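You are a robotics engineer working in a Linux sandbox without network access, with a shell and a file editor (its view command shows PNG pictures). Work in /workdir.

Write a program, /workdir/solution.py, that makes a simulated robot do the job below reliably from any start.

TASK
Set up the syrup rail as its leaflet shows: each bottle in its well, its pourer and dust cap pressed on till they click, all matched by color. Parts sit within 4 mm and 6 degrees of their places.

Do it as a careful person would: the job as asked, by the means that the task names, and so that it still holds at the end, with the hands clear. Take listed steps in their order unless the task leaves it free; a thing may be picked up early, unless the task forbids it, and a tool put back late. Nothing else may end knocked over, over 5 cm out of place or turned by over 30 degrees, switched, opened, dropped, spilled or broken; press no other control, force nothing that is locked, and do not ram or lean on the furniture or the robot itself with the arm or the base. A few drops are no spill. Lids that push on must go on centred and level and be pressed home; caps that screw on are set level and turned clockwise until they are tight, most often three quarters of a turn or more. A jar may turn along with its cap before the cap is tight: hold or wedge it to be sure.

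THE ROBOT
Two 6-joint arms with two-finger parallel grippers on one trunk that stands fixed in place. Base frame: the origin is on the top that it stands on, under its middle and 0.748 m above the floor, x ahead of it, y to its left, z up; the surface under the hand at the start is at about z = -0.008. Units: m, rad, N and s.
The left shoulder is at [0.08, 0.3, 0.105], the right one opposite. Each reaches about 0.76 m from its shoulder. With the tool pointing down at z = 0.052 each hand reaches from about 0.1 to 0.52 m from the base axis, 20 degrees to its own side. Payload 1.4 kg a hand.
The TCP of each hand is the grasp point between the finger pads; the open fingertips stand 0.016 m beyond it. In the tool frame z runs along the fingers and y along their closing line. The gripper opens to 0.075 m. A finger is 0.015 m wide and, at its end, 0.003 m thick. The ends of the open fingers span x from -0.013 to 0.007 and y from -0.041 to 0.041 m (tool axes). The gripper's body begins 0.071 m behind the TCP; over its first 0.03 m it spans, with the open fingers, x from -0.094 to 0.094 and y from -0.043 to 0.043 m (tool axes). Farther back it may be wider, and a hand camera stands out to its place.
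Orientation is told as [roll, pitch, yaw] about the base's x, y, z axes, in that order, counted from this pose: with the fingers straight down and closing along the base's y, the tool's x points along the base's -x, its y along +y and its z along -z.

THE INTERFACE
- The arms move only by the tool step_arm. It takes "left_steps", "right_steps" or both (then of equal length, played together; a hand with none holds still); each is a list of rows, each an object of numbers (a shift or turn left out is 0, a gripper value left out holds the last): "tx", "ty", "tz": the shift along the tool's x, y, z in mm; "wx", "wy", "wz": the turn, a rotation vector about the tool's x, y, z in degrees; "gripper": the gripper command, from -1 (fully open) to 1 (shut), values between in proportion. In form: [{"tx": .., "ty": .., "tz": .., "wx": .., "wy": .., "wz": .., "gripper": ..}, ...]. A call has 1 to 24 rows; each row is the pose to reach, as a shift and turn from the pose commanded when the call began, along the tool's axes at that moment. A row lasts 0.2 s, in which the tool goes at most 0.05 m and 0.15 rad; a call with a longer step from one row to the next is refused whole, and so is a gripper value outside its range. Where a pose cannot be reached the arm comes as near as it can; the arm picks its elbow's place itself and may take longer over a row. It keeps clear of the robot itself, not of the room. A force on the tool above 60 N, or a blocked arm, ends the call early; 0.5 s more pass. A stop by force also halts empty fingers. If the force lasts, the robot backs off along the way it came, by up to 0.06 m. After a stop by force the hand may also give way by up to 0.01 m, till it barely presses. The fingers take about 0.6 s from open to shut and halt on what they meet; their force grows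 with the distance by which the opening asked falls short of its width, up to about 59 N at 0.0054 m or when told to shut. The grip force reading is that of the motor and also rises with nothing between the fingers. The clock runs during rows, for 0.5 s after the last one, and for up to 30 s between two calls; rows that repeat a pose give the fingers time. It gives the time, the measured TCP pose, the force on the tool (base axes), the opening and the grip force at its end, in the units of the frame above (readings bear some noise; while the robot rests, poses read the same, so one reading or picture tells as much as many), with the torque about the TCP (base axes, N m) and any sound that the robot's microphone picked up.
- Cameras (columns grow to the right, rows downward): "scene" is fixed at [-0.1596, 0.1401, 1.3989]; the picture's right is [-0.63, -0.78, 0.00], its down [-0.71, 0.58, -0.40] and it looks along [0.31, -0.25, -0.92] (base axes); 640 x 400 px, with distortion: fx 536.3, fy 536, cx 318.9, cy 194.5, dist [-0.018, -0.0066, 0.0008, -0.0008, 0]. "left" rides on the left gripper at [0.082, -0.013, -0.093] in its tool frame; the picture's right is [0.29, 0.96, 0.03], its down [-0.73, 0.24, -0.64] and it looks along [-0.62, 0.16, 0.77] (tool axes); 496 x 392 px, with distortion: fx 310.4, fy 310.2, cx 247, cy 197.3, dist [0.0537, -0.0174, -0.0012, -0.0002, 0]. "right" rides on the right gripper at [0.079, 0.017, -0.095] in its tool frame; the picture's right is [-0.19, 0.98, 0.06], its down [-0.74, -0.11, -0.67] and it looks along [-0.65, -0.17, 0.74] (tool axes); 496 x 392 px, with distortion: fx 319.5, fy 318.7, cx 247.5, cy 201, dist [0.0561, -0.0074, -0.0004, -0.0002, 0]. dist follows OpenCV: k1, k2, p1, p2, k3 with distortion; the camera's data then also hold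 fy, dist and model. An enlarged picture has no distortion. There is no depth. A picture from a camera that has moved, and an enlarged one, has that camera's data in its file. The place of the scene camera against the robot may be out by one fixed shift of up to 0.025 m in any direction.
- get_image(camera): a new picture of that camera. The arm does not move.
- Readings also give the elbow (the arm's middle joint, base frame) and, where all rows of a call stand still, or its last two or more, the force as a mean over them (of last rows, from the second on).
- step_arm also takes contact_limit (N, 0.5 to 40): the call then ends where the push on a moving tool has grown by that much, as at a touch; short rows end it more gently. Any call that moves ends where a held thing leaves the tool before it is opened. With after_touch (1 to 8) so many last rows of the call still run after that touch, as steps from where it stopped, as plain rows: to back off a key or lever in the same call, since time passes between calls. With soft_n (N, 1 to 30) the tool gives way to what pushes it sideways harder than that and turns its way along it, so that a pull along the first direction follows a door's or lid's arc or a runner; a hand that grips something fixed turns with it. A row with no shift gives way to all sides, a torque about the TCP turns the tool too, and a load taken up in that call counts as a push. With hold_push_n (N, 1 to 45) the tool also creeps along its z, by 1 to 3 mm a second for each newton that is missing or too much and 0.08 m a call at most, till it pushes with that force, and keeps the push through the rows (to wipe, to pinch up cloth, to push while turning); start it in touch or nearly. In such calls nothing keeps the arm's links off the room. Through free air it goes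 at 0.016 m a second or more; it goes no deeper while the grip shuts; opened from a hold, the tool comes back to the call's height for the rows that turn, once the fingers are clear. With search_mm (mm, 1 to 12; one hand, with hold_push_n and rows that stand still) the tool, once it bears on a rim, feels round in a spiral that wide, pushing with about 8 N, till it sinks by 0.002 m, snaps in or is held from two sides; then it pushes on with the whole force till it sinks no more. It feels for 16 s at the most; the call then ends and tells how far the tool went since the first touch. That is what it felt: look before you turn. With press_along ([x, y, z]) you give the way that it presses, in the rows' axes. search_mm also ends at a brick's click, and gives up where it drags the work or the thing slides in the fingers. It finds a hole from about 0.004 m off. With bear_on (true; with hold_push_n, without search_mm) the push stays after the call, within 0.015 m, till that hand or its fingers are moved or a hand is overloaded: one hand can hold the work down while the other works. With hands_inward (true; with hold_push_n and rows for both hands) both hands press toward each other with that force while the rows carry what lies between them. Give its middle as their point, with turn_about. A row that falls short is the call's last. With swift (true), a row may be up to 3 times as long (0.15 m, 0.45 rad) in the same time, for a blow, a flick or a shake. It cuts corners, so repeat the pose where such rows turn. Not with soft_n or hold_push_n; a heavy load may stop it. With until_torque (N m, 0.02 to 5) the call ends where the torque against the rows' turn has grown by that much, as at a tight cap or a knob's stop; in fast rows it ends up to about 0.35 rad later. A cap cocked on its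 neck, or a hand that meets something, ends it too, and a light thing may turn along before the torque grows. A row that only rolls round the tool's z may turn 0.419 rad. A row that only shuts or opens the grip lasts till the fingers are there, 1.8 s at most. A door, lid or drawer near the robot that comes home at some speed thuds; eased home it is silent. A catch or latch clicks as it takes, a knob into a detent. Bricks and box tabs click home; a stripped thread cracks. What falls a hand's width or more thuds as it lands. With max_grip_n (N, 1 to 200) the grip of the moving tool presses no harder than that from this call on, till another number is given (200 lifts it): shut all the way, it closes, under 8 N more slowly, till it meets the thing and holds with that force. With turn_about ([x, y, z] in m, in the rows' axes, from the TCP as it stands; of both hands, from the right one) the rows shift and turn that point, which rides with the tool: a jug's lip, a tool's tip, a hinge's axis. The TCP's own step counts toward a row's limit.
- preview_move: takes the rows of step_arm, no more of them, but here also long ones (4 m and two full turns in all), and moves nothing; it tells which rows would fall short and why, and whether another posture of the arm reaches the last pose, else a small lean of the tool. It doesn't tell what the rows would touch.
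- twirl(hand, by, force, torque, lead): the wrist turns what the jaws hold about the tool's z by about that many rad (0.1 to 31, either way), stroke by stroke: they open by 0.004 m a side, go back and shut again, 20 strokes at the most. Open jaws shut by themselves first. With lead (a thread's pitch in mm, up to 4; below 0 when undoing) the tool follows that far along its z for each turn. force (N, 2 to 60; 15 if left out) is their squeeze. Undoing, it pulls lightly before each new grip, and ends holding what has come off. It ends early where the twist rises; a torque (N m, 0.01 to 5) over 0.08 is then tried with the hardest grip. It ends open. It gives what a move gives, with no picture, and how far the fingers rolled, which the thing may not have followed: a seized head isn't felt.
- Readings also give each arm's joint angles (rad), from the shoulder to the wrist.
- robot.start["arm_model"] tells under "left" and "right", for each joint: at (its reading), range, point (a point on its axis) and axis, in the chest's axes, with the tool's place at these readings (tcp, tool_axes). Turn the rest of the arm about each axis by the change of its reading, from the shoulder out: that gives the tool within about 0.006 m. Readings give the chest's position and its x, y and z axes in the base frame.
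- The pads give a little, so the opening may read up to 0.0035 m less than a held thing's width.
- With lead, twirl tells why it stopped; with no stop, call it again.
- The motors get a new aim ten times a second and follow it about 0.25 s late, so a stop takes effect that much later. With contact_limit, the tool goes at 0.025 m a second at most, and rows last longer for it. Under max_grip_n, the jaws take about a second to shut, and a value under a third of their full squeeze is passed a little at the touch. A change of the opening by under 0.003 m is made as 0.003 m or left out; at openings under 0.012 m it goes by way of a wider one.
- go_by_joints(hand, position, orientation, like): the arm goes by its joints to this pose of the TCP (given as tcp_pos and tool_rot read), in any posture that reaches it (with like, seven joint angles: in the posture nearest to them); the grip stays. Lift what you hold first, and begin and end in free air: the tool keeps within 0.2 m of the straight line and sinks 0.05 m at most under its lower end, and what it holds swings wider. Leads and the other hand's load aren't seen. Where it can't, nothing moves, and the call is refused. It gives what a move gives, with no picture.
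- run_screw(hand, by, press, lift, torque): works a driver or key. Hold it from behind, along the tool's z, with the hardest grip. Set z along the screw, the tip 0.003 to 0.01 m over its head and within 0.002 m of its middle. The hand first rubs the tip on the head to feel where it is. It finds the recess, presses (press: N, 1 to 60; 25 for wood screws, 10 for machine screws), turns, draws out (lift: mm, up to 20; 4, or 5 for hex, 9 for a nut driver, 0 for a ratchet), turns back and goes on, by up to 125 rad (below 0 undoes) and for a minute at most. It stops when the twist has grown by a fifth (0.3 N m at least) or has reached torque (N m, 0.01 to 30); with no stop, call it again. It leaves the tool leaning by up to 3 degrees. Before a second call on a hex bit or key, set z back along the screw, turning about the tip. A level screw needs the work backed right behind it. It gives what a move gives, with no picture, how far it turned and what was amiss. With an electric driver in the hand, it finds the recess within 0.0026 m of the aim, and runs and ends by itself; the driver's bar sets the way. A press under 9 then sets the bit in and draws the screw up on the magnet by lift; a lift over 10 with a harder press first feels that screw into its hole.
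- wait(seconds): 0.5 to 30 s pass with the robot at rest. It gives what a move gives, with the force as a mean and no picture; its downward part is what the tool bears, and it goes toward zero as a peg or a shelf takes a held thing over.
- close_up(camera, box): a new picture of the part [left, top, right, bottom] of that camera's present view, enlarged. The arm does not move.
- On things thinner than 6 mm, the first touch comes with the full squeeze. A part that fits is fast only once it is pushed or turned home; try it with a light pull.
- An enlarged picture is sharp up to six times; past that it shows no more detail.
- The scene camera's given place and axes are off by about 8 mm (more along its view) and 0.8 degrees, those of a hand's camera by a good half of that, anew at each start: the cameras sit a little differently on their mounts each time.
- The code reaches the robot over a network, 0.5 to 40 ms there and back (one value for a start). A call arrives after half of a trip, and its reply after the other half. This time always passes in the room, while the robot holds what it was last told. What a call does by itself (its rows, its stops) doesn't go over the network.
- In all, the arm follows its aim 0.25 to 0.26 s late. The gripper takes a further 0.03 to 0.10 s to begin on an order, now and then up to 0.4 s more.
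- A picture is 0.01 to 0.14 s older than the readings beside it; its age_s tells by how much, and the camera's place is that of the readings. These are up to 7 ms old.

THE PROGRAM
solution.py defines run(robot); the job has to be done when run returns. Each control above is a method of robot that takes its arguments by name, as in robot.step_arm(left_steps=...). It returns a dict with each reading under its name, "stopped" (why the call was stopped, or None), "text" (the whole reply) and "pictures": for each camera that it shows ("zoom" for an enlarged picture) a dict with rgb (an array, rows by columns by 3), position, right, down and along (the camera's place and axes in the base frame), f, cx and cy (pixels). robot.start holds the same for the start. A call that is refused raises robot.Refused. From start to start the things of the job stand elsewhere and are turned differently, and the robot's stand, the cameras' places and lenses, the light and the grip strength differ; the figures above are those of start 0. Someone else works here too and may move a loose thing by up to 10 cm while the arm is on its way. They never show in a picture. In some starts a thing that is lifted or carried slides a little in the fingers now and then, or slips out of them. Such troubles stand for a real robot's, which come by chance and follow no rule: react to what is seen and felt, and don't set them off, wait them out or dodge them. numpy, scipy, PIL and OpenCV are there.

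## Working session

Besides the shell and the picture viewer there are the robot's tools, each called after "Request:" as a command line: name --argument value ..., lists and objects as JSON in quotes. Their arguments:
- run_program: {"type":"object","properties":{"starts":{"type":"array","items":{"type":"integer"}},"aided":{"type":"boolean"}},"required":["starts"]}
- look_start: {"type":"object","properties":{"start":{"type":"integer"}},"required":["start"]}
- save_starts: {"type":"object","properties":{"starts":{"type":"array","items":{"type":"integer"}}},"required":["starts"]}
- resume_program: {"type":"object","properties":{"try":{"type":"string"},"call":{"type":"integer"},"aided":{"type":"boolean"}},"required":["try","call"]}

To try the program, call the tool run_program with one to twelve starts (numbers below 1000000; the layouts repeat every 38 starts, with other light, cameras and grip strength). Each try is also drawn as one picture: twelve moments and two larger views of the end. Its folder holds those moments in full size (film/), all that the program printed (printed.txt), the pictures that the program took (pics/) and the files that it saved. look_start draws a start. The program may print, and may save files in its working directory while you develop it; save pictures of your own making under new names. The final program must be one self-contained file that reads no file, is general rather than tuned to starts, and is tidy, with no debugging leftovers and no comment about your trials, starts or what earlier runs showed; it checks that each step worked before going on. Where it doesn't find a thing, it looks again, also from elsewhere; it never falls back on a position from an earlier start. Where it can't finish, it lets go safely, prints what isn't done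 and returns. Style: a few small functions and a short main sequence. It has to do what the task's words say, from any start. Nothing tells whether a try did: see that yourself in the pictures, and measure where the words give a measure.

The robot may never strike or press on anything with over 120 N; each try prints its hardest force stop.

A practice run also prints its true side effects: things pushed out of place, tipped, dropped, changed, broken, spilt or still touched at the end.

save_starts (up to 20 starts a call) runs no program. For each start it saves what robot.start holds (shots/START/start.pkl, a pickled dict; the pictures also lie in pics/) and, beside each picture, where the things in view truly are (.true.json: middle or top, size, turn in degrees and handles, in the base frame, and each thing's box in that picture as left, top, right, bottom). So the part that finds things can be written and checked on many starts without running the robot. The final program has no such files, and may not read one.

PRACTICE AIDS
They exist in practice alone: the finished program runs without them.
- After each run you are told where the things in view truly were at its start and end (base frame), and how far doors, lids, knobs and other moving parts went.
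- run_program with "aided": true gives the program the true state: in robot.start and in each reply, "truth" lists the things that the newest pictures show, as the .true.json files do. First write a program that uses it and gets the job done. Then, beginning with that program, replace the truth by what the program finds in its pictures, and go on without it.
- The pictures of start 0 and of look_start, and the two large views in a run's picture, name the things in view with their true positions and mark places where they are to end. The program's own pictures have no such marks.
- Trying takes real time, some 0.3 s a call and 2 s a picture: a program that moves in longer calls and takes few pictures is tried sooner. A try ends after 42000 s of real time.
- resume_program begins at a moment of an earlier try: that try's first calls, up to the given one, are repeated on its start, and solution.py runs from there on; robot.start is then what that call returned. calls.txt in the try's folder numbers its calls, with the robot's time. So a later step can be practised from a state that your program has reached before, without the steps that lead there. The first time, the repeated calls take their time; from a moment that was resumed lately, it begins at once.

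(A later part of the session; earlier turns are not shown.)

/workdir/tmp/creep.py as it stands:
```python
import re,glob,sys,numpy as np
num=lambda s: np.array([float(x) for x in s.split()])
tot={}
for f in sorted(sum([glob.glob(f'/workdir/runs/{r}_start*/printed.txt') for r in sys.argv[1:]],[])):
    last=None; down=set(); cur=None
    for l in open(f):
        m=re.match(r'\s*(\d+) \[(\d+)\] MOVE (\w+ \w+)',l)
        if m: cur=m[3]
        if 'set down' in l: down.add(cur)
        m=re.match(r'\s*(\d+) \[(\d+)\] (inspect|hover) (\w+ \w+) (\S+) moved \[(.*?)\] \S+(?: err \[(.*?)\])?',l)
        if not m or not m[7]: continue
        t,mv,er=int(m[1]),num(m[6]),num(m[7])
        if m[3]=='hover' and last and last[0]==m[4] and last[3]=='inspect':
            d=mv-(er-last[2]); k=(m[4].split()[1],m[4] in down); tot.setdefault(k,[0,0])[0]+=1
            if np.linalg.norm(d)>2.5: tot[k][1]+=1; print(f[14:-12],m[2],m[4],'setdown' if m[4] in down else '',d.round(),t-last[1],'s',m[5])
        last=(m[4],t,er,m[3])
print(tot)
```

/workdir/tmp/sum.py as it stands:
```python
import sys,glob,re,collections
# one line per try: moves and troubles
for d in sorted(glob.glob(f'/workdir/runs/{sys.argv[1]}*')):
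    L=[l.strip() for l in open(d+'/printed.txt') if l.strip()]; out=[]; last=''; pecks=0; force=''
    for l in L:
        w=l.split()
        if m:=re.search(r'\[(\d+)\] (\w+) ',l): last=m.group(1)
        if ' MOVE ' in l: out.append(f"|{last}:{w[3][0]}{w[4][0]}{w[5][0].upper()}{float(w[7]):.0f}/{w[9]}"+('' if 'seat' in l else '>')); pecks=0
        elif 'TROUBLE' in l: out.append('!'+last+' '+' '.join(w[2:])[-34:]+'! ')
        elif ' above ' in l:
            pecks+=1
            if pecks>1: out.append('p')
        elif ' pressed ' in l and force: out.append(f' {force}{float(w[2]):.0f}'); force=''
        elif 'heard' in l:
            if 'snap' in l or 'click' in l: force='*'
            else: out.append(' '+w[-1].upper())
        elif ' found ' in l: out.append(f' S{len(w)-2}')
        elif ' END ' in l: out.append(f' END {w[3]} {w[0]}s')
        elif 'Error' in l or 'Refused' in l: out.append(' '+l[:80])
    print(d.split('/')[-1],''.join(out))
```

Request:
run_program --starts '[74,106,77,81,82,84,85,86,88,90]' --aided true

```text
start 74: the program ran to its end; ended at 2132 s after 1506 calls; force stops 0; side effects: none; picture: runs/034_start74/film.png
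truly, at the start (base frame, m): syrup rail middle [0.288, -0.133, 0.016], turned -95.0 degrees; mint bottle middle [0.324, 0.125, 0.071], turned -89.0 degrees; grenadine bottle middle [0.218, 0.228, 0.071], turned -89.0 degrees; honey bottle middle [0.182, 0.076, 0.071], turned -92.0 degrees; curacao bottle middle [0.464, 0.154, 0.016], turned 86.0 degrees; green pourer middle [0.267, -0.496, 0.036], turned 140.0 degrees; green dust cap middle [0.176, -0.432, 0.008], turned 17.0 degrees; red pourer middle [0.368, -0.364, 0.016], turned -69.0 degrees; red dust cap middle [0.207, -0.534, 0.008], turned 175.0 degrees; yellow pourer middle [0.268, -0.591, 0.015], turned 45.0 degrees; yellow dust cap middle [0.207, -0.344, 0.008], turned -78.0 degrees; blue pourer middle [0.377, -0.455, 0.007], turned -70.0 degrees; blue dust cap middle [0.05, -0.469, 0.0], turned -166.0 degrees; syrup bottle board middle [0.271, 0.176, 0.001], turned -89.0 degrees; syrup rail leaflet middle [0.532, -0.119, 0.124], turned -90.0 degrees; pourer board middle [0.249, -0.46, 0.007], turned -104.0 degrees
truly, at the end (base frame, m): syrup rail middle [0.288, -0.133, 0.016], turned -95.0 degrees; mint bottle middle [0.299, -0.023, 0.076], turned -101.0 degrees; grenadine bottle middle [0.292, -0.096, 0.076], turned -146.0 degrees; honey bottle middle [0.285, -0.168, 0.076], turned -133.0 degrees; curacao bottle middle [0.279, -0.243, 0.076], turned -125.0 degrees; green pourer middle [0.299, -0.023, 0.162], turned -102.0 degrees; green dust cap middle [0.299, -0.023, 0.186], turned -171.0 degrees; red pourer middle [0.292, -0.096, 0.162], turned -134.0 degrees; red dust cap middle [0.292, -0.096, 0.186], turned 148.0 degrees; yellow pourer middle [0.285, -0.168, 0.162], turned 113.0 degrees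; yellow dust cap middle [0.285, -0.168, 0.186], turned 144.0 degrees; blue pourer middle [0.279, -0.243, 0.162], turned -96.0 degrees; blue dust cap middle [0.279, -0.243, 0.186], turned -146.0 degrees; pourer board middle [0.249, -0.46, 0.007], turned -104.0 degrees; syrup bottle board middle [0.272, 0.174, 0.001], turned -88.0 degrees; syrup rail leaflet middle [0.532, -0.119, 0.124], turned -90.0 degrees

start 106: the program ran to its end; ended at 1591 s after 1221 calls; force stops 0; side effects: none; picture: runs/034_start106/film.png
truly, at the start (base frame, m): syrup rail middle [0.338, -0.1, 0.016], turned -92.0 degrees; mint bottle middle [0.46, 0.038, 0.063], turned -99.0 degrees; grenadine bottle middle [0.503, 0.215, 0.072], turned 53.0 degrees; honey bottle middle [0.188, 0.185, 0.015], turned 84.0 degrees; curacao bottle middle [0.349, 0.25, 0.072], turned 14.0 degrees; green pourer middle [0.311, -0.41, 0.015], turned -108.0 degrees; green dust cap middle [0.217, -0.34, 0.008], turned 75.0 degrees; red pourer middle [0.376, -0.306, 0.015], turned -120.0 degrees; red dust cap middle [0.186, -0.468, 0.008], turned -139.0 degrees; yellow pourer middle [0.363, -0.532, 0.006], turned -81.0 degrees; yellow dust cap middle [0.191, -0.291, 0.008], turned -91.0 degrees; blue pourer middle [0.395, -0.411, 0.007], turned 52.0 degrees; blue dust cap middle [0.197, -0.432, 0.008], turned -40.0 degrees; syrup bottle board middle [0.4, 0.195, 0.0], turned -92.0 degrees; pourer board middle [0.276, -0.402, 0.007], turned -101.0 degrees; syrup rail leaflet middle [0.59, -0.149, 0.119], turned -98.0 degrees
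truly, at the end (base frame, m): syrup rail middle [0.338, -0.1, 0.016], turned -92.0 degrees; mint bottle middle [0.343, 0.011, 0.076], turned -96.0 degrees; grenadine bottle middle [0.34, -0.064, 0.076], turned -32.0 degrees; honey bottle middle [0.338, -0.139, 0.076], turned -44.0 degrees; curacao bottle middle [0.335, -0.211, 0.076], turned 26.0 degrees; green pourer middle [0.343, 0.011, 0.163], turned 114.0 degrees; green dust cap middle [0.343, 0.011, 0.188], turned -152.0 degrees; red pourer middle [0.34, -0.064, 0.163], turned 179.0 degrees; red dust cap middle [0.34, -0.064, 0.188], turned -144.0 degrees; yellow pourer middle [0.338, -0.139, 0.163], turned 156.0 degrees; yellow dust cap middle [0.338, -0.139, 0.188], turned 146.0 degrees; blue pourer middle [0.335, -0.211, 0.163], turned 178.0 degrees; blue dust cap middle [0.335, -0.211, 0.188], turned -176.0 degrees; pourer board middle [0.274, -0.401, 0.007], turned -102.0 degrees; syrup bottle board middle [0.399, 0.193, 0.0], turned -91.0 degrees; folded green t-shirt middle [0.022, -0.693, 0.02]

start 77: the program ran to its end; ended at 2054 s after 1511 calls; force stops 0; side effects: none; picture: runs/034_start77/film.png
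truly, at the start (base frame, m): syrup rail middle [0.286, -0.234, 0.02], turned -45.0 degrees; mint bottle middle [0.386, 0.0, 0.072], turned 7.0 degrees; grenadine bottle middle [0.244, 0.175, 0.064], turned 70.0 degrees; honey bottle middle [0.425, 0.089, 0.072], turned 82.0 degrees; curacao bottle middle [0.289, 0.092, 0.072], turned -179.0 degrees; green pourer middle [0.4, -0.646, 0.015], turned 97.0 degrees; green dust cap middle [0.208, -0.513, 0.012], turned -58.0 degrees; red pourer middle [0.361, -0.498, 0.019], turned 157.0 degrees; red dust cap middle [0.216, -0.579, 0.013], turned -62.0 degrees; yellow pourer middle [0.349, -0.661, 0.011], turned -19.0 degrees; yellow dust cap middle [0.189, -0.383, 0.005], turned -118.0 degrees; blue pourer middle [0.296, -0.532, 0.019], turned -48.0 degrees; blue dust cap middle [0.181, -0.554, 0.013], turned -38.0 degrees; folded green t-shirt middle [0.015, -0.792, 0.026]; folded green t-shirt middle [0.023, -0.793, 0.007]; pourer board middle [0.272, -0.546, 0.011], turned -104.0 degrees
truly, at the end (base frame, m): syrup rail middle [0.286, -0.234, 0.02], turned -45.0 degrees; mint bottle middle [0.213, -0.162, 0.076], turned -8.0 degrees; grenadine bottle middle [0.261, -0.212, 0.076], turned 126.0 degrees; honey bottle middle [0.31, -0.26, 0.076], turned 113.0 degrees; curacao bottle middle [0.358, -0.307, 0.076], turned 91.0 degrees; green pourer middle [0.213, -0.162, 0.156], turned 130.0 degrees; green dust cap middle [0.213, -0.162, 0.179], turned 136.0 degrees; red pourer middle [0.261, -0.212, 0.156], turned 135.0 degrees; red dust cap middle [0.261, -0.212, 0.179], turned 101.0 degrees; yellow pourer middle [0.31, -0.26, 0.156], turned 81.0 degrees; yellow dust cap middle [0.31, -0.26, 0.179], turned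 -167.0 degrees; blue pourer middle [0.358, -0.307, 0.156], turned 89.0 degrees; blue dust cap middle [0.358, -0.307, 0.179], turned -138.0 degrees; pourer board middle [0.272, -0.546, 0.011], turned -104.0 degrees; syrup rail leaflet middle [0.549, -0.24, 0.13], turned -95.0 degrees; syrup bottle board middle [0.361, 0.064, 0.005], turned -114.0 degrees

start 81: the program ran to its end; ended at 1599 s after 1224 calls; force stops 0; side effects: none; picture: runs/034_start81/film.png
truly, at the start (base frame, m): syrup rail middle [0.324, 0.059, 0.019], turned 3.0 degrees; mint bottle middle [0.361, 0.292, 0.072], turned -176.0 degrees; grenadine bottle middle [0.238, 0.313, 0.071], turned -82.0 degrees; honey bottle middle [0.137, 0.183, 0.019], turned -69.0 degrees; curacao bottle middle [0.335, 0.483, 0.019], turned -173.0 degrees; green pourer middle [0.413, -0.337, 0.019], turned -173.0 degrees; red pourer middle [0.44, -0.134, 0.011], turned 81.0 degrees; yellow pourer middle [0.496, -0.425, 0.011], turned -20.0 degrees; yellow dust cap middle [0.257, -0.172, 0.004], turned -63.0 degrees; blue pourer middle [0.4, -0.236, 0.019], turned 35.0 degrees; pourer board middle [0.399, -0.294, 0.011], turned -78.0 degrees; syrup bottle board middle [0.297, 0.276, 0.005], turned -77.0 degrees; syrup rail leaflet middle [0.592, -0.001, 0.126], turned -80.0 degrees; green t-shirt middle [0.606, -0.64, 0.038], its own corners (two of the hem, then the upper outer ends) [[0.466, -0.616, -0.001], [0.604, -0.622, -0.002], [0.532, -0.728, 0.0], [0.526, -0.572, -0.002]], the middle of its top edge [0.746, -0.629, 0.006], 13% lying open; folded green t-shirt middle [0.253, -0.696, 0.025]; folded green t-shirt middle [0.262, -0.695, 0.007]
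truly, at the end (base frame, m): syrup rail middle [0.324, 0.059, 0.019], turned 3.0 degrees; mint bottle middle [0.222, 0.055, 0.075], turned 148.0 degrees; grenadine bottle middle [0.291, 0.058, 0.075], turned -130.0 degrees; honey bottle middle [0.358, 0.062, 0.075], turned 94.0 degrees; curacao bottle middle [0.426, 0.065, 0.075], turned 71.0 degrees; green pourer middle [0.222, 0.055, 0.155], turned -99.0 degrees; green dust cap middle [0.222, 0.055, 0.178], turned -117.0 degrees; red pourer middle [0.291, 0.058, 0.155], turned 68.0 degrees; red dust cap middle [0.291, 0.058, 0.178], turned -127.0 degrees; yellow pourer middle [0.358, 0.062, 0.155], turned 175.0 degrees; blue pourer middle [0.426, 0.065, 0.155], turned -103.0 degrees; blue dust cap middle [0.426, 0.065, 0.178], turned -102.0 degrees; syrup bottle board middle [0.297, 0.276, 0.005], turned -77.0 degrees; pourer board middle [0.399, -0.294, 0.011], turned -78.0 degrees; folded green t-shirt middle [0.253, -0.696, 0.025]; folded green t-shirt middle [0.262, -0.695, 0.007]

start 82: the program ran to its end; ended at 1914 s after 1435 calls; force stops 0; side effects: none; picture: runs/034_start82/film.png
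truly, at the start (base frame, m): syrup rail middle [0.335, 0.078, 0.017], turned 178.0 degrees; mint bottle middle [0.293, 0.202, 0.073], turned -164.0 degrees; grenadine bottle middle [0.237, 0.456, 0.016], turned -164.0 degrees; honey bottle middle [0.399, 0.213, 0.073], turned 145.0 degrees; curacao bottle middle [0.434, 0.349, 0.073], turned 156.0 degrees; green pourer middle [0.483, -0.358, 0.016], turned 144.0 degrees; green dust cap middle [0.31, -0.338, 0.009], turned -167.0 degrees; red pourer middle [0.363, -0.26, 0.016], turned -139.0 degrees; red dust cap middle [0.28, -0.436, 0.005], turned -120.0 degrees; yellow pourer middle [0.504, -0.427, 0.016], turned -7.0 degrees; yellow dust cap middle [0.252, -0.297, 0.006], turned 179.0 degrees; blue pourer middle [0.475, -0.293, 0.016], turned 135.0 degrees; blue dust cap middle [0.258, -0.366, 0.0], turned -177.0 degrees; syrup bottle board middle [0.34, 0.26, 0.001], turned -84.0 degrees; pourer board middle [0.382, -0.352, 0.008], turned -77.0 degrees; syrup rail leaflet middle [0.608, -0.006, 0.116], turned -85.0 degrees
truly, at the end (base frame, m): syrup rail middle [0.335, 0.078, 0.017], turned 178.0 degrees; mint bottle middle [0.448, 0.076, 0.077], turned -155.0 degrees; grenadine bottle middle [0.373, 0.078, 0.077], turned -37.0 degrees; honey bottle middle [0.297, 0.08, 0.077], turned 139.0 degrees; curacao bottle middle [0.224, 0.081, 0.077], turned 143.0 degrees; green pourer middle [0.448, 0.076, 0.165], turned -138.0 degrees; green dust cap middle [0.448, 0.076, 0.19], turned -126.0 degrees; red pourer middle [0.373, 0.078, 0.165], turned -135.0 degrees; red dust cap middle [0.373, 0.078, 0.19], turned -82.0 degrees; yellow pourer middle [0.297, 0.08, 0.165], turned -101.0 degrees; yellow dust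 cap middle [0.297, 0.08, 0.19], turned -172.0 degrees; blue pourer middle [0.224, 0.081, 0.165], turned -144.0 degrees; blue dust cap middle [0.224, 0.081, 0.19], turned -75.0 degrees; pourer board middle [0.379, -0.351, 0.008], turned -77.0 degrees; syrup bottle board middle [0.329, 0.255, 0.001], turned -82.0 degrees; folded green t-shirt middle [0.189, -0.678, 0.021]

start 84: the program ran to its end; ended at 2041 s after 1485 calls; force stops 0; side effects: none; picture: runs/034_start84/film.png
truly, at the start (base frame, m): syrup rail middle [0.279, -0.167, 0.015], turned -86.0 degrees; mint bottle middle [0.492, 0.03, 0.014], turned 91.0 degrees; grenadine bottle middle [0.21, 0.182, 0.07], turned -27.0 degrees; honey bottle middle [0.361, 0.207, 0.07], turned -132.0 degrees; curacao bottle middle [0.241, 0.12, 0.07], turned -38.0 degrees; green pourer middle [0.347, -0.522, 0.036], turned 28.0 degrees; green dust cap middle [0.266, -0.415, 0.007], turned 31.0 degrees; red pourer middle [0.318, -0.389, 0.014], turned 150.0 degrees; red dust cap middle [0.206, -0.525, 0.007], turned -43.0 degrees; yellow pourer middle [0.362, -0.609, 0.014], turned -45.0 degrees; yellow dust cap middle [0.225, -0.365, 0.007], turned -125.0 degrees; blue pourer middle [0.309, -0.47, 0.014], turned -130.0 degrees; blue dust cap middle [0.257, -0.487, 0.007], turned -121.0 degrees; pourer board middle [0.298, -0.486, 0.006], turned -96.0 degrees; syrup bottle board middle [0.301, 0.164, -0.001], turned -99.0 degrees; folded green t-shirt middle [0.061, -0.818, 0.0]
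truly, at the end (base frame, m): syrup rail middle [0.279, -0.167, 0.015], turned -86.0 degrees; mint bottle middle [0.271, -0.056, 0.074], turned -112.0 degrees; grenadine bottle middle [0.276, -0.129, 0.074], turned -25.0 degrees; honey bottle middle [0.282, -0.203, 0.074], turned -159.0 degrees; curacao bottle middle [0.288, -0.275, 0.074], turned 14.0 degrees; green pourer middle [0.271, -0.056, 0.161], turned -9.0 degrees; green dust cap middle [0.271, -0.056, 0.185], turned -175.0 degrees; red pourer middle [0.276, -0.129, 0.161], turned -146.0 degrees; red dust cap middle [0.276, -0.129, 0.185], turned -178.0 degrees; yellow pourer middle [0.282, -0.203, 0.161], turned 176.0 degrees; yellow dust cap middle [0.282, -0.203, 0.185], turned 97.0 degrees; blue pourer middle [0.288, -0.275, 0.161], turned 105.0 degrees; blue dust cap middle [0.288, -0.275, 0.185], turned 169.0 degrees; pourer board middle [0.298, -0.486, 0.006], turned -96.0 degrees; syrup bottle board middle [0.301, 0.164, -0.001], turned -99.0 degrees; syrup rail leaflet middle [0.542, -0.217, 0.115], turned -93.0 degrees

start 85: the program ran to its end; ended at 1812 s after 1352 calls; force stops 0; side effects: none; picture: runs/034_start85/film.png
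truly, at the start (base frame, m): syrup rail middle [0.294, -0.199, 0.021], turned 14.0 degrees; mint bottle middle [0.458, -0.066, 0.067], turned -92.0 degrees; grenadine bottle middle [0.368, 0.258, 0.021], turned 1.0 degrees; honey bottle middle [0.354, 0.008, 0.076], turned -72.0 degrees; curacao bottle middle [0.584, 0.129, 0.021], turned -84.0 degrees; green pourer middle [0.216, -0.625, 0.02], turned -57.0 degrees; green dust cap middle [0.148, -0.464, 0.014], turned 119.0 degrees; red pourer middle [0.361, -0.441, 0.013], turned -59.0 degrees; red dust cap middle [0.118, -0.611, 0.014], turned -44.0 degrees; yellow pourer middle [0.236, -0.682, 0.02], turned 67.0 degrees; yellow dust cap middle [0.229, -0.402, 0.005], turned 76.0 degrees; blue pourer middle [0.353, -0.538, 0.013], turned -55.0 degrees; blue dust cap middle [0.129, -0.581, 0.014], turned 110.0 degrees; syrup rail leaflet middle [0.553, -0.297, 0.129], turned -103.0 degrees; syrup bottle board middle [0.401, 0.063, 0.006], turned -85.0 degrees; pourer board middle [0.219, -0.547, 0.013], turned -113.0 degrees
truly, at the end (base frame, m): syrup rail middle [0.294, -0.199, 0.021], turned 14.0 degrees; mint bottle middle [0.19, -0.224, 0.08], turned -116.0 degrees; grenadine bottle middle [0.26, -0.209, 0.08], turned 96.0 degrees; honey bottle middle [0.329, -0.191, 0.08], turned 180.0 degrees; curacao bottle middle [0.399, -0.174, 0.08], turned 126.0 degrees; green pourer middle [0.19, -0.224, 0.164], turned 60.0 degrees; green dust cap middle [0.19, -0.224, 0.188], turned 74.0 degrees; red pourer middle [0.26, -0.209, 0.164], turned 75.0 degrees; red dust cap middle [0.26, -0.209, 0.188], turned 101.0 degrees; yellow pourer middle [0.329, -0.191, 0.164], turned -89.0 degrees; yellow dust cap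 middle [0.329, -0.191, 0.188], turned 169.0 degrees; blue pourer middle [0.399, -0.174, 0.164], turned -94.0 degrees; blue dust cap middle [0.399, -0.174, 0.188], turned -137.0 degrees; pourer board middle [0.219, -0.548, 0.013], turned -113.0 degrees; syrup rail leaflet middle [0.553, -0.297, 0.129], turned -103.0 degrees

start 86: the program ran to its end; ended at 1809 s after 1370 calls; force stops 0; side effects: none; picture: runs/034_start86/film.png
truly, at the start (base frame, m): syrup rail middle [0.336, -0.1, 0.02], turned -87.0 degrees; mint bottle middle [0.381, 0.154, 0.071], turned -11.0 degrees; grenadine bottle middle [0.169, 0.273, 0.019], turned 89.0 degrees; honey bottle middle [0.24, 0.128, 0.071], turned -80.0 degrees; curacao bottle middle [0.367, 0.395, 0.019], turned 4.0 degrees; green pourer middle [0.429, -0.449, 0.019], turned -14.0 degrees; green dust cap middle [0.269, -0.368, 0.013], turned -127.0 degrees; red pourer middle [0.415, -0.33, 0.019], turned 22.0 degrees; red dust cap middle [0.316, -0.463, 0.013], turned 39.0 degrees; yellow pourer middle [0.337, -0.625, 0.012], turned -88.0 degrees; yellow dust cap middle [0.2, -0.372, 0.005], turned -125.0 degrees; blue pourer middle [0.345, -0.363, 0.019], turned -141.0 degrees; blue dust cap middle [0.199, -0.401, 0.005], turned 169.0 degrees; syrup bottle board middle [0.334, 0.203, 0.006], turned -91.0 degrees; folded green t-shirt middle [0.122, -0.719, 0.026]; folded green t-shirt middle [0.127, -0.712, 0.007]
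truly, at the end (base frame, m): syrup rail middle [0.336, -0.1, 0.02], turned -87.0 degrees; mint bottle middle [0.331, 0.001, 0.074], turned -137.0 degrees; grenadine bottle middle [0.335, -0.066, 0.074], turned -6.0 degrees; honey bottle middle [0.339, -0.133, 0.074], turned -18.0 degrees; curacao bottle middle [0.342, -0.2, 0.074], turned -75.0 degrees; green pourer middle [0.331, 0.001, 0.153], turned -147.0 degrees; green dust cap middle [0.331, 0.001, 0.176], turned -163.0 degrees; red pourer middle [0.335, -0.066, 0.153], turned -170.0 degrees; red dust cap middle [0.335, -0.066, 0.176], turned -172.0 degrees; yellow pourer middle [0.339, -0.133, 0.153], turned 14.0 degrees; yellow dust cap middle [0.339, -0.133, 0.176], turned -34.0 degrees; blue pourer middle [0.342, -0.2, 0.153], turned -165.0 degrees; blue dust cap middle [0.342, -0.2, 0.176], turned 49.0 degrees; pourer board middle [0.337, -0.38, 0.012], turned -91.0 degrees; syrup bottle board middle [0.334, 0.203, 0.006], turned -91.0 degrees; folded green t-shirt middle [0.122, -0.719, 0.026]

start 88: the program ran to its end; ended at 1860 s after 1380 calls; force stops 0; side effects: none; picture: runs/034_start88/film.png
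truly, at the start (base frame, m): syrup rail middle [0.268, -0.145, 0.021], turned -53.0 degrees; mint bottle middle [0.337, 0.144, 0.075], turned -30.0 degrees; grenadine bottle middle [0.425, 0.03, 0.075], turned 13.0 degrees; honey bottle middle [0.176, 0.073, 0.022], turned 82.0 degrees; curacao bottle middle [0.558, 0.263, 0.02], turned -12.0 degrees; green pourer middle [0.224, -0.518, 0.02], turned 178.0 degrees; green dust cap middle [0.121, -0.443, 0.009], turned -143.0 degrees; red pourer middle [0.261, -0.405, 0.041], turned -141.0 degrees; red dust cap middle [0.138, -0.534, 0.013], turned 71.0 degrees; yellow pourer middle [0.243, -0.598, 0.02], turned -154.0 degrees; yellow dust cap middle [0.115, -0.421, 0.005], turned 53.0 degrees; blue pourer middle [0.372, -0.443, 0.012], turned 40.0 degrees; blue dust cap middle [0.184, -0.498, 0.022], turned -132.0 degrees; syrup rail leaflet middle [0.558, -0.163, 0.123], turned -97.0 degrees; syrup bottle board middle [0.381, 0.087, 0.006], turned -97.0 degrees; pourer board middle [0.234, -0.489, 0.012], turned -90.0 degrees
truly, at the end (base frame, m): syrup rail middle [0.268, -0.145, 0.021], turned -53.0 degrees; mint bottle middle [0.204, -0.062, 0.079], turned -81.0 degrees; grenadine bottle middle [0.247, -0.115, 0.079], turned 115.0 degrees; honey bottle middle [0.289, -0.174, 0.079], turned -39.0 degrees; curacao bottle middle [0.334, -0.23, 0.079], turned -157.0 degrees; green pourer middle [0.204, -0.062, 0.162], turned 151.0 degrees; green dust cap middle [0.204, -0.062, 0.186], turned 27.0 degrees; red pourer middle [0.247, -0.115, 0.162], turned -149.0 degrees; red dust cap middle [0.247, -0.115, 0.186], turned -152.0 degrees; yellow pourer middle [0.289, -0.174, 0.162], turned 52.0 degrees; yellow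 dust cap middle [0.289, -0.174, 0.186], turned -54.0 degrees; blue pourer middle [0.334, -0.23, 0.162], turned 167.0 degrees; blue dust cap middle [0.334, -0.23, 0.186], turned 15.0 degrees; pourer board middle [0.235, -0.489, 0.012], turned -90.0 degrees; syrup rail leaflet middle [0.558, -0.163, 0.123], turned -97.0 degrees; syrup bottle board middle [0.381, 0.087, 0.006], turned -98.0 degrees

start 90: the program ran to its end; ended at 2010 s after 1468 calls; force stops 0; side effects: none; picture: runs/034_start90/film.png
truly, at the start (base frame, m): syrup rail middle [0.283, -0.073, 0.015], turned 166.0 degrees; mint bottle middle [0.461, 0.149, 0.067], turned -60.0 degrees; grenadine bottle middle [0.361, 0.329, 0.067], turned -20.0 degrees; honey bottle middle [0.185, 0.166, 0.014], turned -71.0 degrees; curacao bottle middle [0.456, 0.301, 0.067], turned -15.0 degrees; green pourer middle [0.368, -0.381, 0.014], turned 142.0 degrees; green dust cap middle [0.237, -0.212, 0.004], turned 131.0 degrees; red pourer middle [0.341, -0.226, 0.014], turned 151.0 degrees; yellow pourer middle [0.299, -0.419, 0.034], turned -135.0 degrees; yellow dust cap middle [0.295, -0.198, 0.008], turned -114.0 degrees; blue pourer middle [0.41, -0.311, 0.014], turned -38.0 degrees; blue dust cap middle [0.206, -0.362, 0.008], turned -95.0 degrees; syrup bottle board middle [0.394, 0.268, 0.001], turned -106.0 degrees; pourer board middle [0.309, -0.32, 0.006], turned -112.0 degrees; syrup rail leaflet middle [0.582, -0.064, 0.118], turned -97.0 degrees; green t-shirt middle [0.43, -0.721, 0.034], its own corners (two of the hem, then the upper outer ends) [[0.3, -0.662, -0.006], [0.432, -0.703, -0.006], [0.335, -0.787, -0.005], [0.37, -0.635, -0.006]], the middle of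 its top edge [0.567, -0.747, 0.002], 13% lying open
truly, at the end (base frame, m): syrup rail middle [0.283, -0.073, 0.015], turned 166.0 degrees; mint bottle middle [0.385, -0.098, 0.071], turned -85.0 degrees; grenadine bottle middle [0.318, -0.081, 0.071], turned 9.0 degrees; honey bottle middle [0.25, -0.064, 0.071], turned 169.0 degrees; curacao bottle middle [0.183, -0.048, 0.071], turned -111.0 degrees; green pourer middle [0.385, -0.098, 0.153], turned -112.0 degrees; green dust cap middle [0.385, -0.098, 0.176], turned 134.0 degrees; red pourer middle [0.318, -0.081, 0.153], turned -84.0 degrees; red dust cap middle [0.318, -0.081, 0.176], turned 96.0 degrees; yellow pourer middle [0.25, -0.064, 0.153], turned -113.0 degrees; yellow dust cap middle [0.25, -0.064, 0.176], turned -113.0 degrees; blue pourer middle [0.183, -0.048, 0.153], turned -123.0 degrees; blue dust cap middle [0.183, -0.048, 0.176], turned 80.0 degrees; pourer board middle [0.309, -0.32, 0.006], turned -112.0 degrees; syrup bottle board middle [0.394, 0.268, 0.001], turned -106.0 degrees; folded green t-shirt middle [0.057, -0.607, 0.021]
```

```bash
cd /workdir && python tmp/sum.py 034 2>&1 | cut -c1-220 | head -90; grep -l "Not finished" runs/034_*/printed.txt; python tmp/creep.py 034 2>&1 | tail -30 | cut -c1-200
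```

```text
034_start106  S12|185:gbR0/50|246:rbL1/20|303:ybL3/-60|365:bbR0/50|426:gpR3/-90>|466:gpL2/75 *13|529:rpR3/85>|570:rpL0/60 *13|632:ypR3/-75>|669:ypR0/55 *13|731:bpR2/65 *13|797:gcR5/-100>|837:gcR2/65 *23|913:rcR3/75|972:r
034_start74  S11 S12|258:gbL0/50|317:rbR0/50|376:ybR0/50|440:bbR8/135>|481:bbL2/-45>|519:bbR0/50|577:gpR1/40 *41|643:rpR3/80|697:rpR1/20 *41|740:ypR4/90>|782:ypL1/70|841:ypR1/20 *41|882:bpR4/-75>!889  blue pourer is not 
034_start77  S12|205:gbL0/35|265:rbR0/40|323:ybR1/50|379:bbR1/20p|448:gpR3/90>|487:gpR1/55|542:gpR2/15 *37|581:rpR4/-85>|617:rpL1/65|671:rpR1/25 *29|711:ypR4/-60>|750:ypL1/65|804:ypR1/25 *41|846:bpR3/115>|886:bpL2/80|940
034_start81  S12|186:gbL0/35|245:rbL1/15|312:ybL4/-115>|350:ybR2/65|407:bbL2/65|462:gpR2/70|518:gpL1/20 *37|559:rpR2/95>|595:rpR1/60|651:rpL1/20 *37|700:ypR3/-85>|738:ypL1/65|793:ypL2/20 *41|836:bpR2/65|889:bpL3/20 *25|9
034_start82  S12|188:gbR0/50|256:rbL1/65|316:ybL0/50|374:bbL0/50|434:gpR3/80|491:gpL2/20 *37|534:rpR0/50!563 red bottle is not under the pourer!  S7|659:ypR0/60|713:ypL1/20 *29|752:bpR3/75|808:bpL1/20 *45|851:rpR0/60|905
034_start84  S11 S12|259:gbR6/115>|294:gbL1/-45|353:rbL1/25|416:ybR0/50|475:bbR0/50|537:gpR1/40 *21|602:rpR4/65|655:rpR1/20 *41|699:ypR4/90>|742:ypR1/55|799:ypR1/20 *37|838:bpR4/-85>|878:bpR1/60|938:bpR2/15 *37|979:gcR3/
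034_start85  S12|186:gbL0/50|244:rbL1/50|303:ybL0/55|359:bbL2/125>|398:bbL1/65|455:gpR3/-70>|494:gpL1/65|548:gpL9/35 *142|595:rpR2/-90>|633:rpL2/75|687:rpR2/20 *37|727:ypR3/90>|763:ypR2/65|821:ypR1/20 *41|863:bpR2/-65>|9
034_start86  S11 S12|254:gbL0/35|313:rbL5/-95>|353:rbR2/70|413:ybR0/35|474:bbL3/65|530:gpR1/65 *22|592:rpR3/-90>|631:rpR0/50 *13|690:ypR5/-90>|732:ypR2/95>|767:ypR2/75 *13|832:bpR3/-90>|870:bpR0/50 *17|935:gcR6/-90>|973:
034_start88  S12|190:gbL0/50|249:rbR0/50|309:ybR2/-50|368:bbL4/70|426:gpR3/-55>|461:gpL0/55|516:gpL1/20 *41|559:rpR1/40 *44|628:ypR4/-85>!641 the right arm fell short! |682:bpR2/70|736:bpR1/20 *45|781:ypR3/-105>|820:ypR2
034_start90  S12|188:gbL0/35|244:rbL0/35!254 anded pose is now the measured one!  S11|343:ybR1/-45!358 e does not sit well in the fingers!  S11|447:bbL0/35|506:rbL3/105>|544:rbR0/55|601:ybL3/-65>|642:ybL1/20|702:gpR3/80>
034_start86 773 yellow pourer setdown [-5. 12.  0.] 8 s 0.09
{('bottle', False): [42, 0], ('pourer', False): [41, 0], ('pourer', True): [27, 1], ('cap', False): [42, 0], ('cap', True): [18, 0], ('bottle', True): [8, 0]}
```

View /workdir/runs/034_start81/film.png

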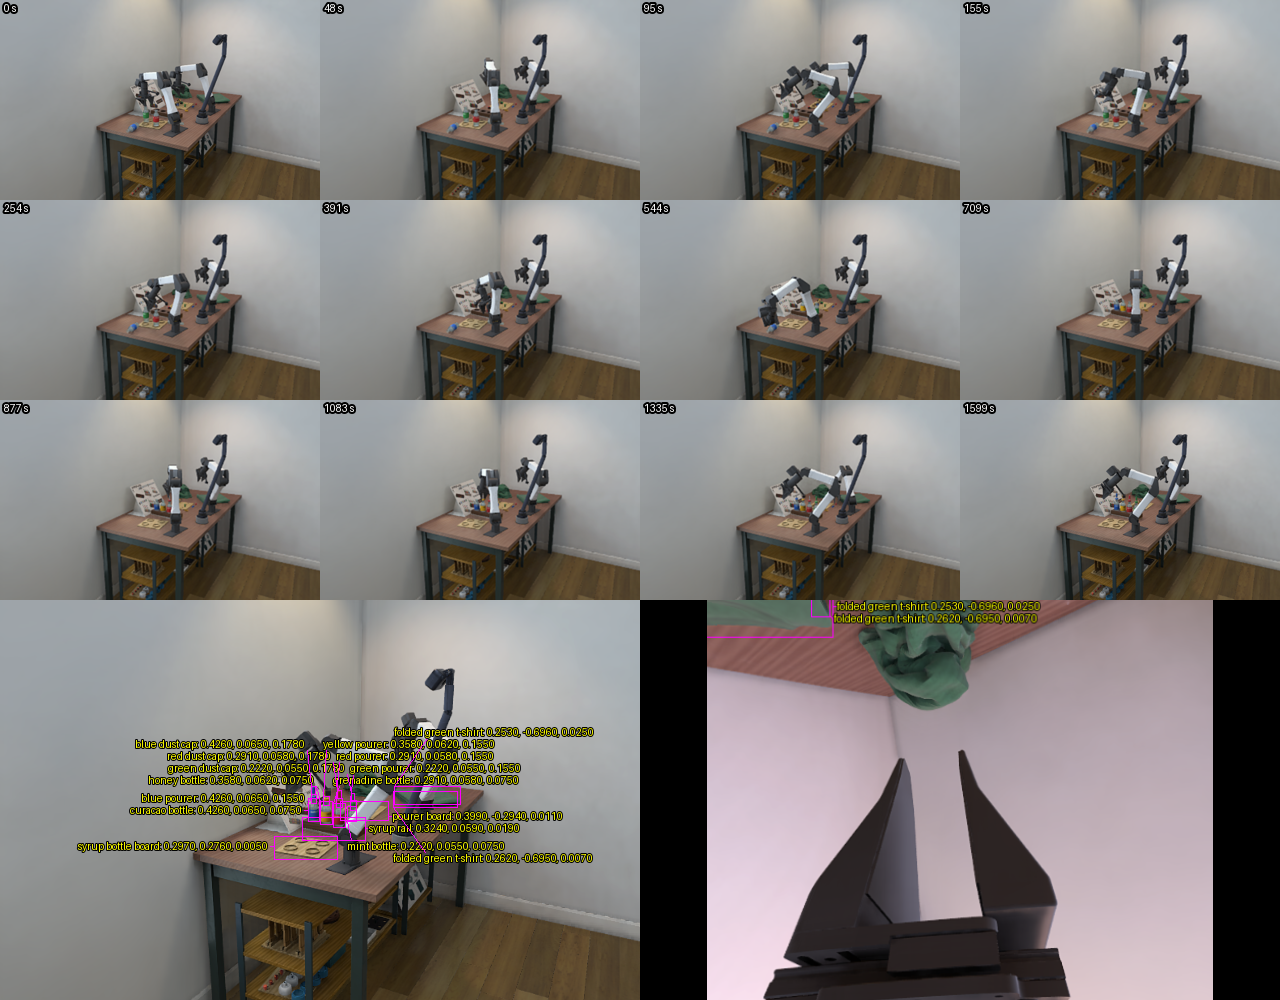

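```bash
cd /workdir && grep -v "^\s*$" runs/034_start81/printed.txt | grep -n "yellow cap" | tail -8 | cut -c1-200; grep -v "^\s*$" runs/034_start81/printed.txt | tail -40 | cut -c1-180; ls runs/034_start81/film; ls runs/034_start81/pics | tail -6
```

```text
306: 1426 [1078] held yellow cap 0.49 moved [-0.4  0.5 -0.3] 0.6° err [13.2 -0.8 -0.5]
308: 1452 [1097] inspect yellow cap 0.53 moved [-0.  -2.2 -2.1] 0.3° err [13.9 -0.6  0.2]
309: 1452 [1101] MOVE yellow cap right cost 2.0 tilt 60 (0.018, 0.0055) lying -> seat
310: 1461 [1108] hover yellow cap 0.76 moved [-0.4 -0.1  0.3] 0.1° err [13.5 -0.7  0.6]
311: 1463 [1110] hover yellow cap 0.73 moved [ 0.5  0.2 -0.1] 0.2° err [14.  -0.5  0.5]
314: 1470 [1114] held yellow cap 0.51 moved [-0.4  0.5 -0.2] 0.1° err [13.7 -0.7 -0.4]
316: 1487 [1127] held yellow cap 0.42 moved [ 0.2  0.3 -0.4] 0.1° err [11.2  0.8 -3.5]
318: 1489 [1130] held yellow cap 0.45 moved [ 0.2  0.3 -0.4] 0.2° err [11.4  1.4 -3.4]
 1489 [1131] aim yellow pourer 0.31 moved [-0.1  0.3  0.2] 0.0° err [11.1  1.6 -3.5]
 1494   above [0 0] [ 0.004 -0.083  5.729] true(fwd,left,up) [ 0.7  0.7 31.1] tilt 1
 1497   down [ -0.509   0.378 -15.428] true(fwd,left,up) [0.1 1.4 9.1] tilt 1
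 1501   pressed 4.0 [0.3, -0.7, 4.3] [ 0.415 -0.84  -0.394]
 1503   lowered [0.09  2.683 1.796] true(fwd,left,up) [0.  0.  2.1] tilt 2
 1504 [1143] spout yellow pourer 0.36 moved [ 0.8  0.5 -0.9] 0.0° err [ 9.9  0.1 -5.4]
 1504   beside 0.04 -2.154 true(fwd,left,up) [-0.7 -0.7  1.1] tilt 2
 1506 [1146] spout yellow pourer 0.33 moved [-0.8  4.4 -0.1] 0.0° err [11.4  2.  -4.6]
 1506   beside 0.988 2.633 true(fwd,left,up) [0.1 1.4 1.1] tilt 2
 1510   pressed 9.0 [-0.5, -1.6, 9.1] [ 1.428 -1.514  0.419]
 1510    TEXT heard: snap
 1512   pressed 13.0 [-0.2, 0.1, 13.8] [ 2.751 -4.173  0.193]
 1514   after true(fwd,left,up) [-0.7  0.7  0.1] tilt 2
 1530 [1165] inspect blue cap 0.47 moved [1.1 0.7 6.1] 2.7° err [15.8 -0.2 -0.5]
 1530 [1169] MOVE blue cap right cost 2.0 tilt 55 (0.018, 0.0055) lying -> seat
 1539 [1176] hover blue cap 0.70 moved [ 0.3 -1.7 -0.1] 0.2° err [16.1 -1.9 -0.6]
 1541 [1178] hover blue cap 0.70 moved [ 0.4 -0.1 -0. ] 0.1° err [16.5 -2.  -0.6]
 1543 at grip [ 0.863 -0.79   0.058]
 1544 width 13.5 14.024 27.0
 1548 [1182] held blue cap 0.52 moved [ 0.5  0.3 -0.2] 0.4° err [16.6 -0.8 -1.5]
 1557 [1189] rail blue pourer 0.49 moved [-1.1  0.  -1. ] 0.0° err [10.1  0.9 -4.3]
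 1564 [1195] held blue cap 0.48 moved [-0.1  0.1 -0.2] 0.2° err [10.8  1.8 -4.4]
 1564 [1196] aim blue pourer 0.46 moved [ 0.1 -0.1 -0.7] 0.0° err [10.2  0.8 -5. ]
 1566 [1198] held blue cap 0.49 moved [-0.2  0.2 -0.7] 0.2° err [11.1  1.5 -4.5]
 1566 [1199] aim blue pourer 0.50 moved [-0.2  0.1  0. ] 0.0° err [10.   0.9 -4.9]
 1568   nudge 0.001 2.321 [ 0.891  2.772  1.056  3.055 -0.774  3.423] [ 0.6    0.44   1.162  0.803  0.97  -0.428] [ -5. -26. -15. -19. -16. -11.   5.  16.  14.  14.  11.  12.]
 1571   nudge 0.001 2.581 [ 2.731 -3.766 -0.322 -1.945  0.798  1.613] [ 0.604  0.437  1.159  0.799  0.972 -0.428] [ -5. -24. -16. -16. -16. -11.   5.  18.  14.  15.  11.  12.]
 1571   above [0 0] [-0.945  0.966  7.199] true(fwd,left,up) [-0.4  2.  31.1] tilt 1
 1573   down [ -0.001   0.209 -18.174] true(fwd,left,up) [-0.2  1.   6.1] tilt 1
 1578   pressed 4.0 [-0.1, -0.8, 5.1] [ 0.824 -1.275  0.069]
 1580   lowered [0.837 0.961 2.1  ] true(fwd,left,up) [1.  0.2 1.1] tilt 1
 1581 [1211] spout blue pourer 0.31 moved [ 3.8 -0.1  0.2] 0.0° err [10.8  1.8 -5.8]
 1581   beside 0.986 -3.794 true(fwd,left,up) [0.  0.  1.1] tilt 1
 1582 [1214] spout blue pourer 0.50 moved [-1.5  0.8  0.3] 0.0° err [10.5  0.7 -4.7]
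 1582   beside 0.334 2.3 true(fwd,left,up) [0.8 1.2 2.1] tilt 0
 1586   pressed 9.0 [-0.8, -0.3, 8.5] [ 2.612 -1.389  0.546]
 1586    TEXT heard: snap
 1589   pressed 13.0 [0.3, -0.3, 13.9] [ 1.621 -1.557 -0.324]
 1591   after true(fwd,left,up) [0.  0.  0.1] tilt 0
 1599 END done 12 calls 1224 cpu 169.221
00_0s.png
01_48s.png
02_95s.png
03_155s.png
04_254s.png
05_391s.png
06_544s.png
07_709s.png
08_877s.png
09_1083s.png
10_1335s.png
11_1599s.png
985_zoom.json
985_zoom.png
997_zoom.json
997_zoom.png
999_zoom.json
999_zoom.png
```

```bash
cd /workdir && grep -h "TROUBLE\|ASIDE\|END" runs/034_*/printed.txt | cut -c1-170; grep -c TROUBLE runs/034_*/printed.txt
```

```text
 1591 END done 12 calls 1221 cpu 204.243
 1271 TROUBLE the blue pourer is not under the hand
 1287 TROUBLE the blue pourer is not where it was
 2132 END done 12 calls 1506 cpu 332.184
 2054 END done 12 calls 1511 cpu 239.302
 1599 END done 12 calls 1224 cpu 169.221
  763 TROUBLE the red bottle is not under the pourer
 1292 TROUBLE the fingers missed the green cap
 1914 END done 12 calls 1435 cpu 198.949
 1545 TROUBLE the red cap does not sit well in the fingers
 2041 END done 12 calls 1485 cpu 299.891
 1812 END done 12 calls 1352 cpu 196.608
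 1628 TROUBLE the blue cap is not where it was
 1809 END done 12 calls 1370 cpu 278.063
  909 TROUBLE the right arm fell short
 1545 TROUBLE the yellow cap is not where it was
 1860 END done 12 calls 1380 cpu 240.017
  347 TROUBLE the left arm was stopped in row 13 (left hand): the held thing left the tool; the commanded pose is now the measured one
  497 ASIDE the right arm was stopped in row 7 (right hand): the held thing left the tool; the commanded pose is now the measured one
  499 TROUBLE the yellow bottle does not sit well in the fingers
 1817 TROUBLE the right arm was stopped in row 12 (right hand): the held thing left the tool; the commanded pose is now the measured one
 2010 END done 12 calls 1468 cpu 308.507
runs/034_start106/printed.txt:0
runs/034_start74/printed.txt:2
runs/034_start77/printed.txt:0
runs/034_start81/printed.txt:0
runs/034_start82/printed.txt:2
runs/034_start84/printed.txt:1
runs/034_start85/printed.txt:0
runs/034_start86/printed.txt:1
runs/034_start88/printed.txt:2
runs/034_start90/printed.txt:3
```

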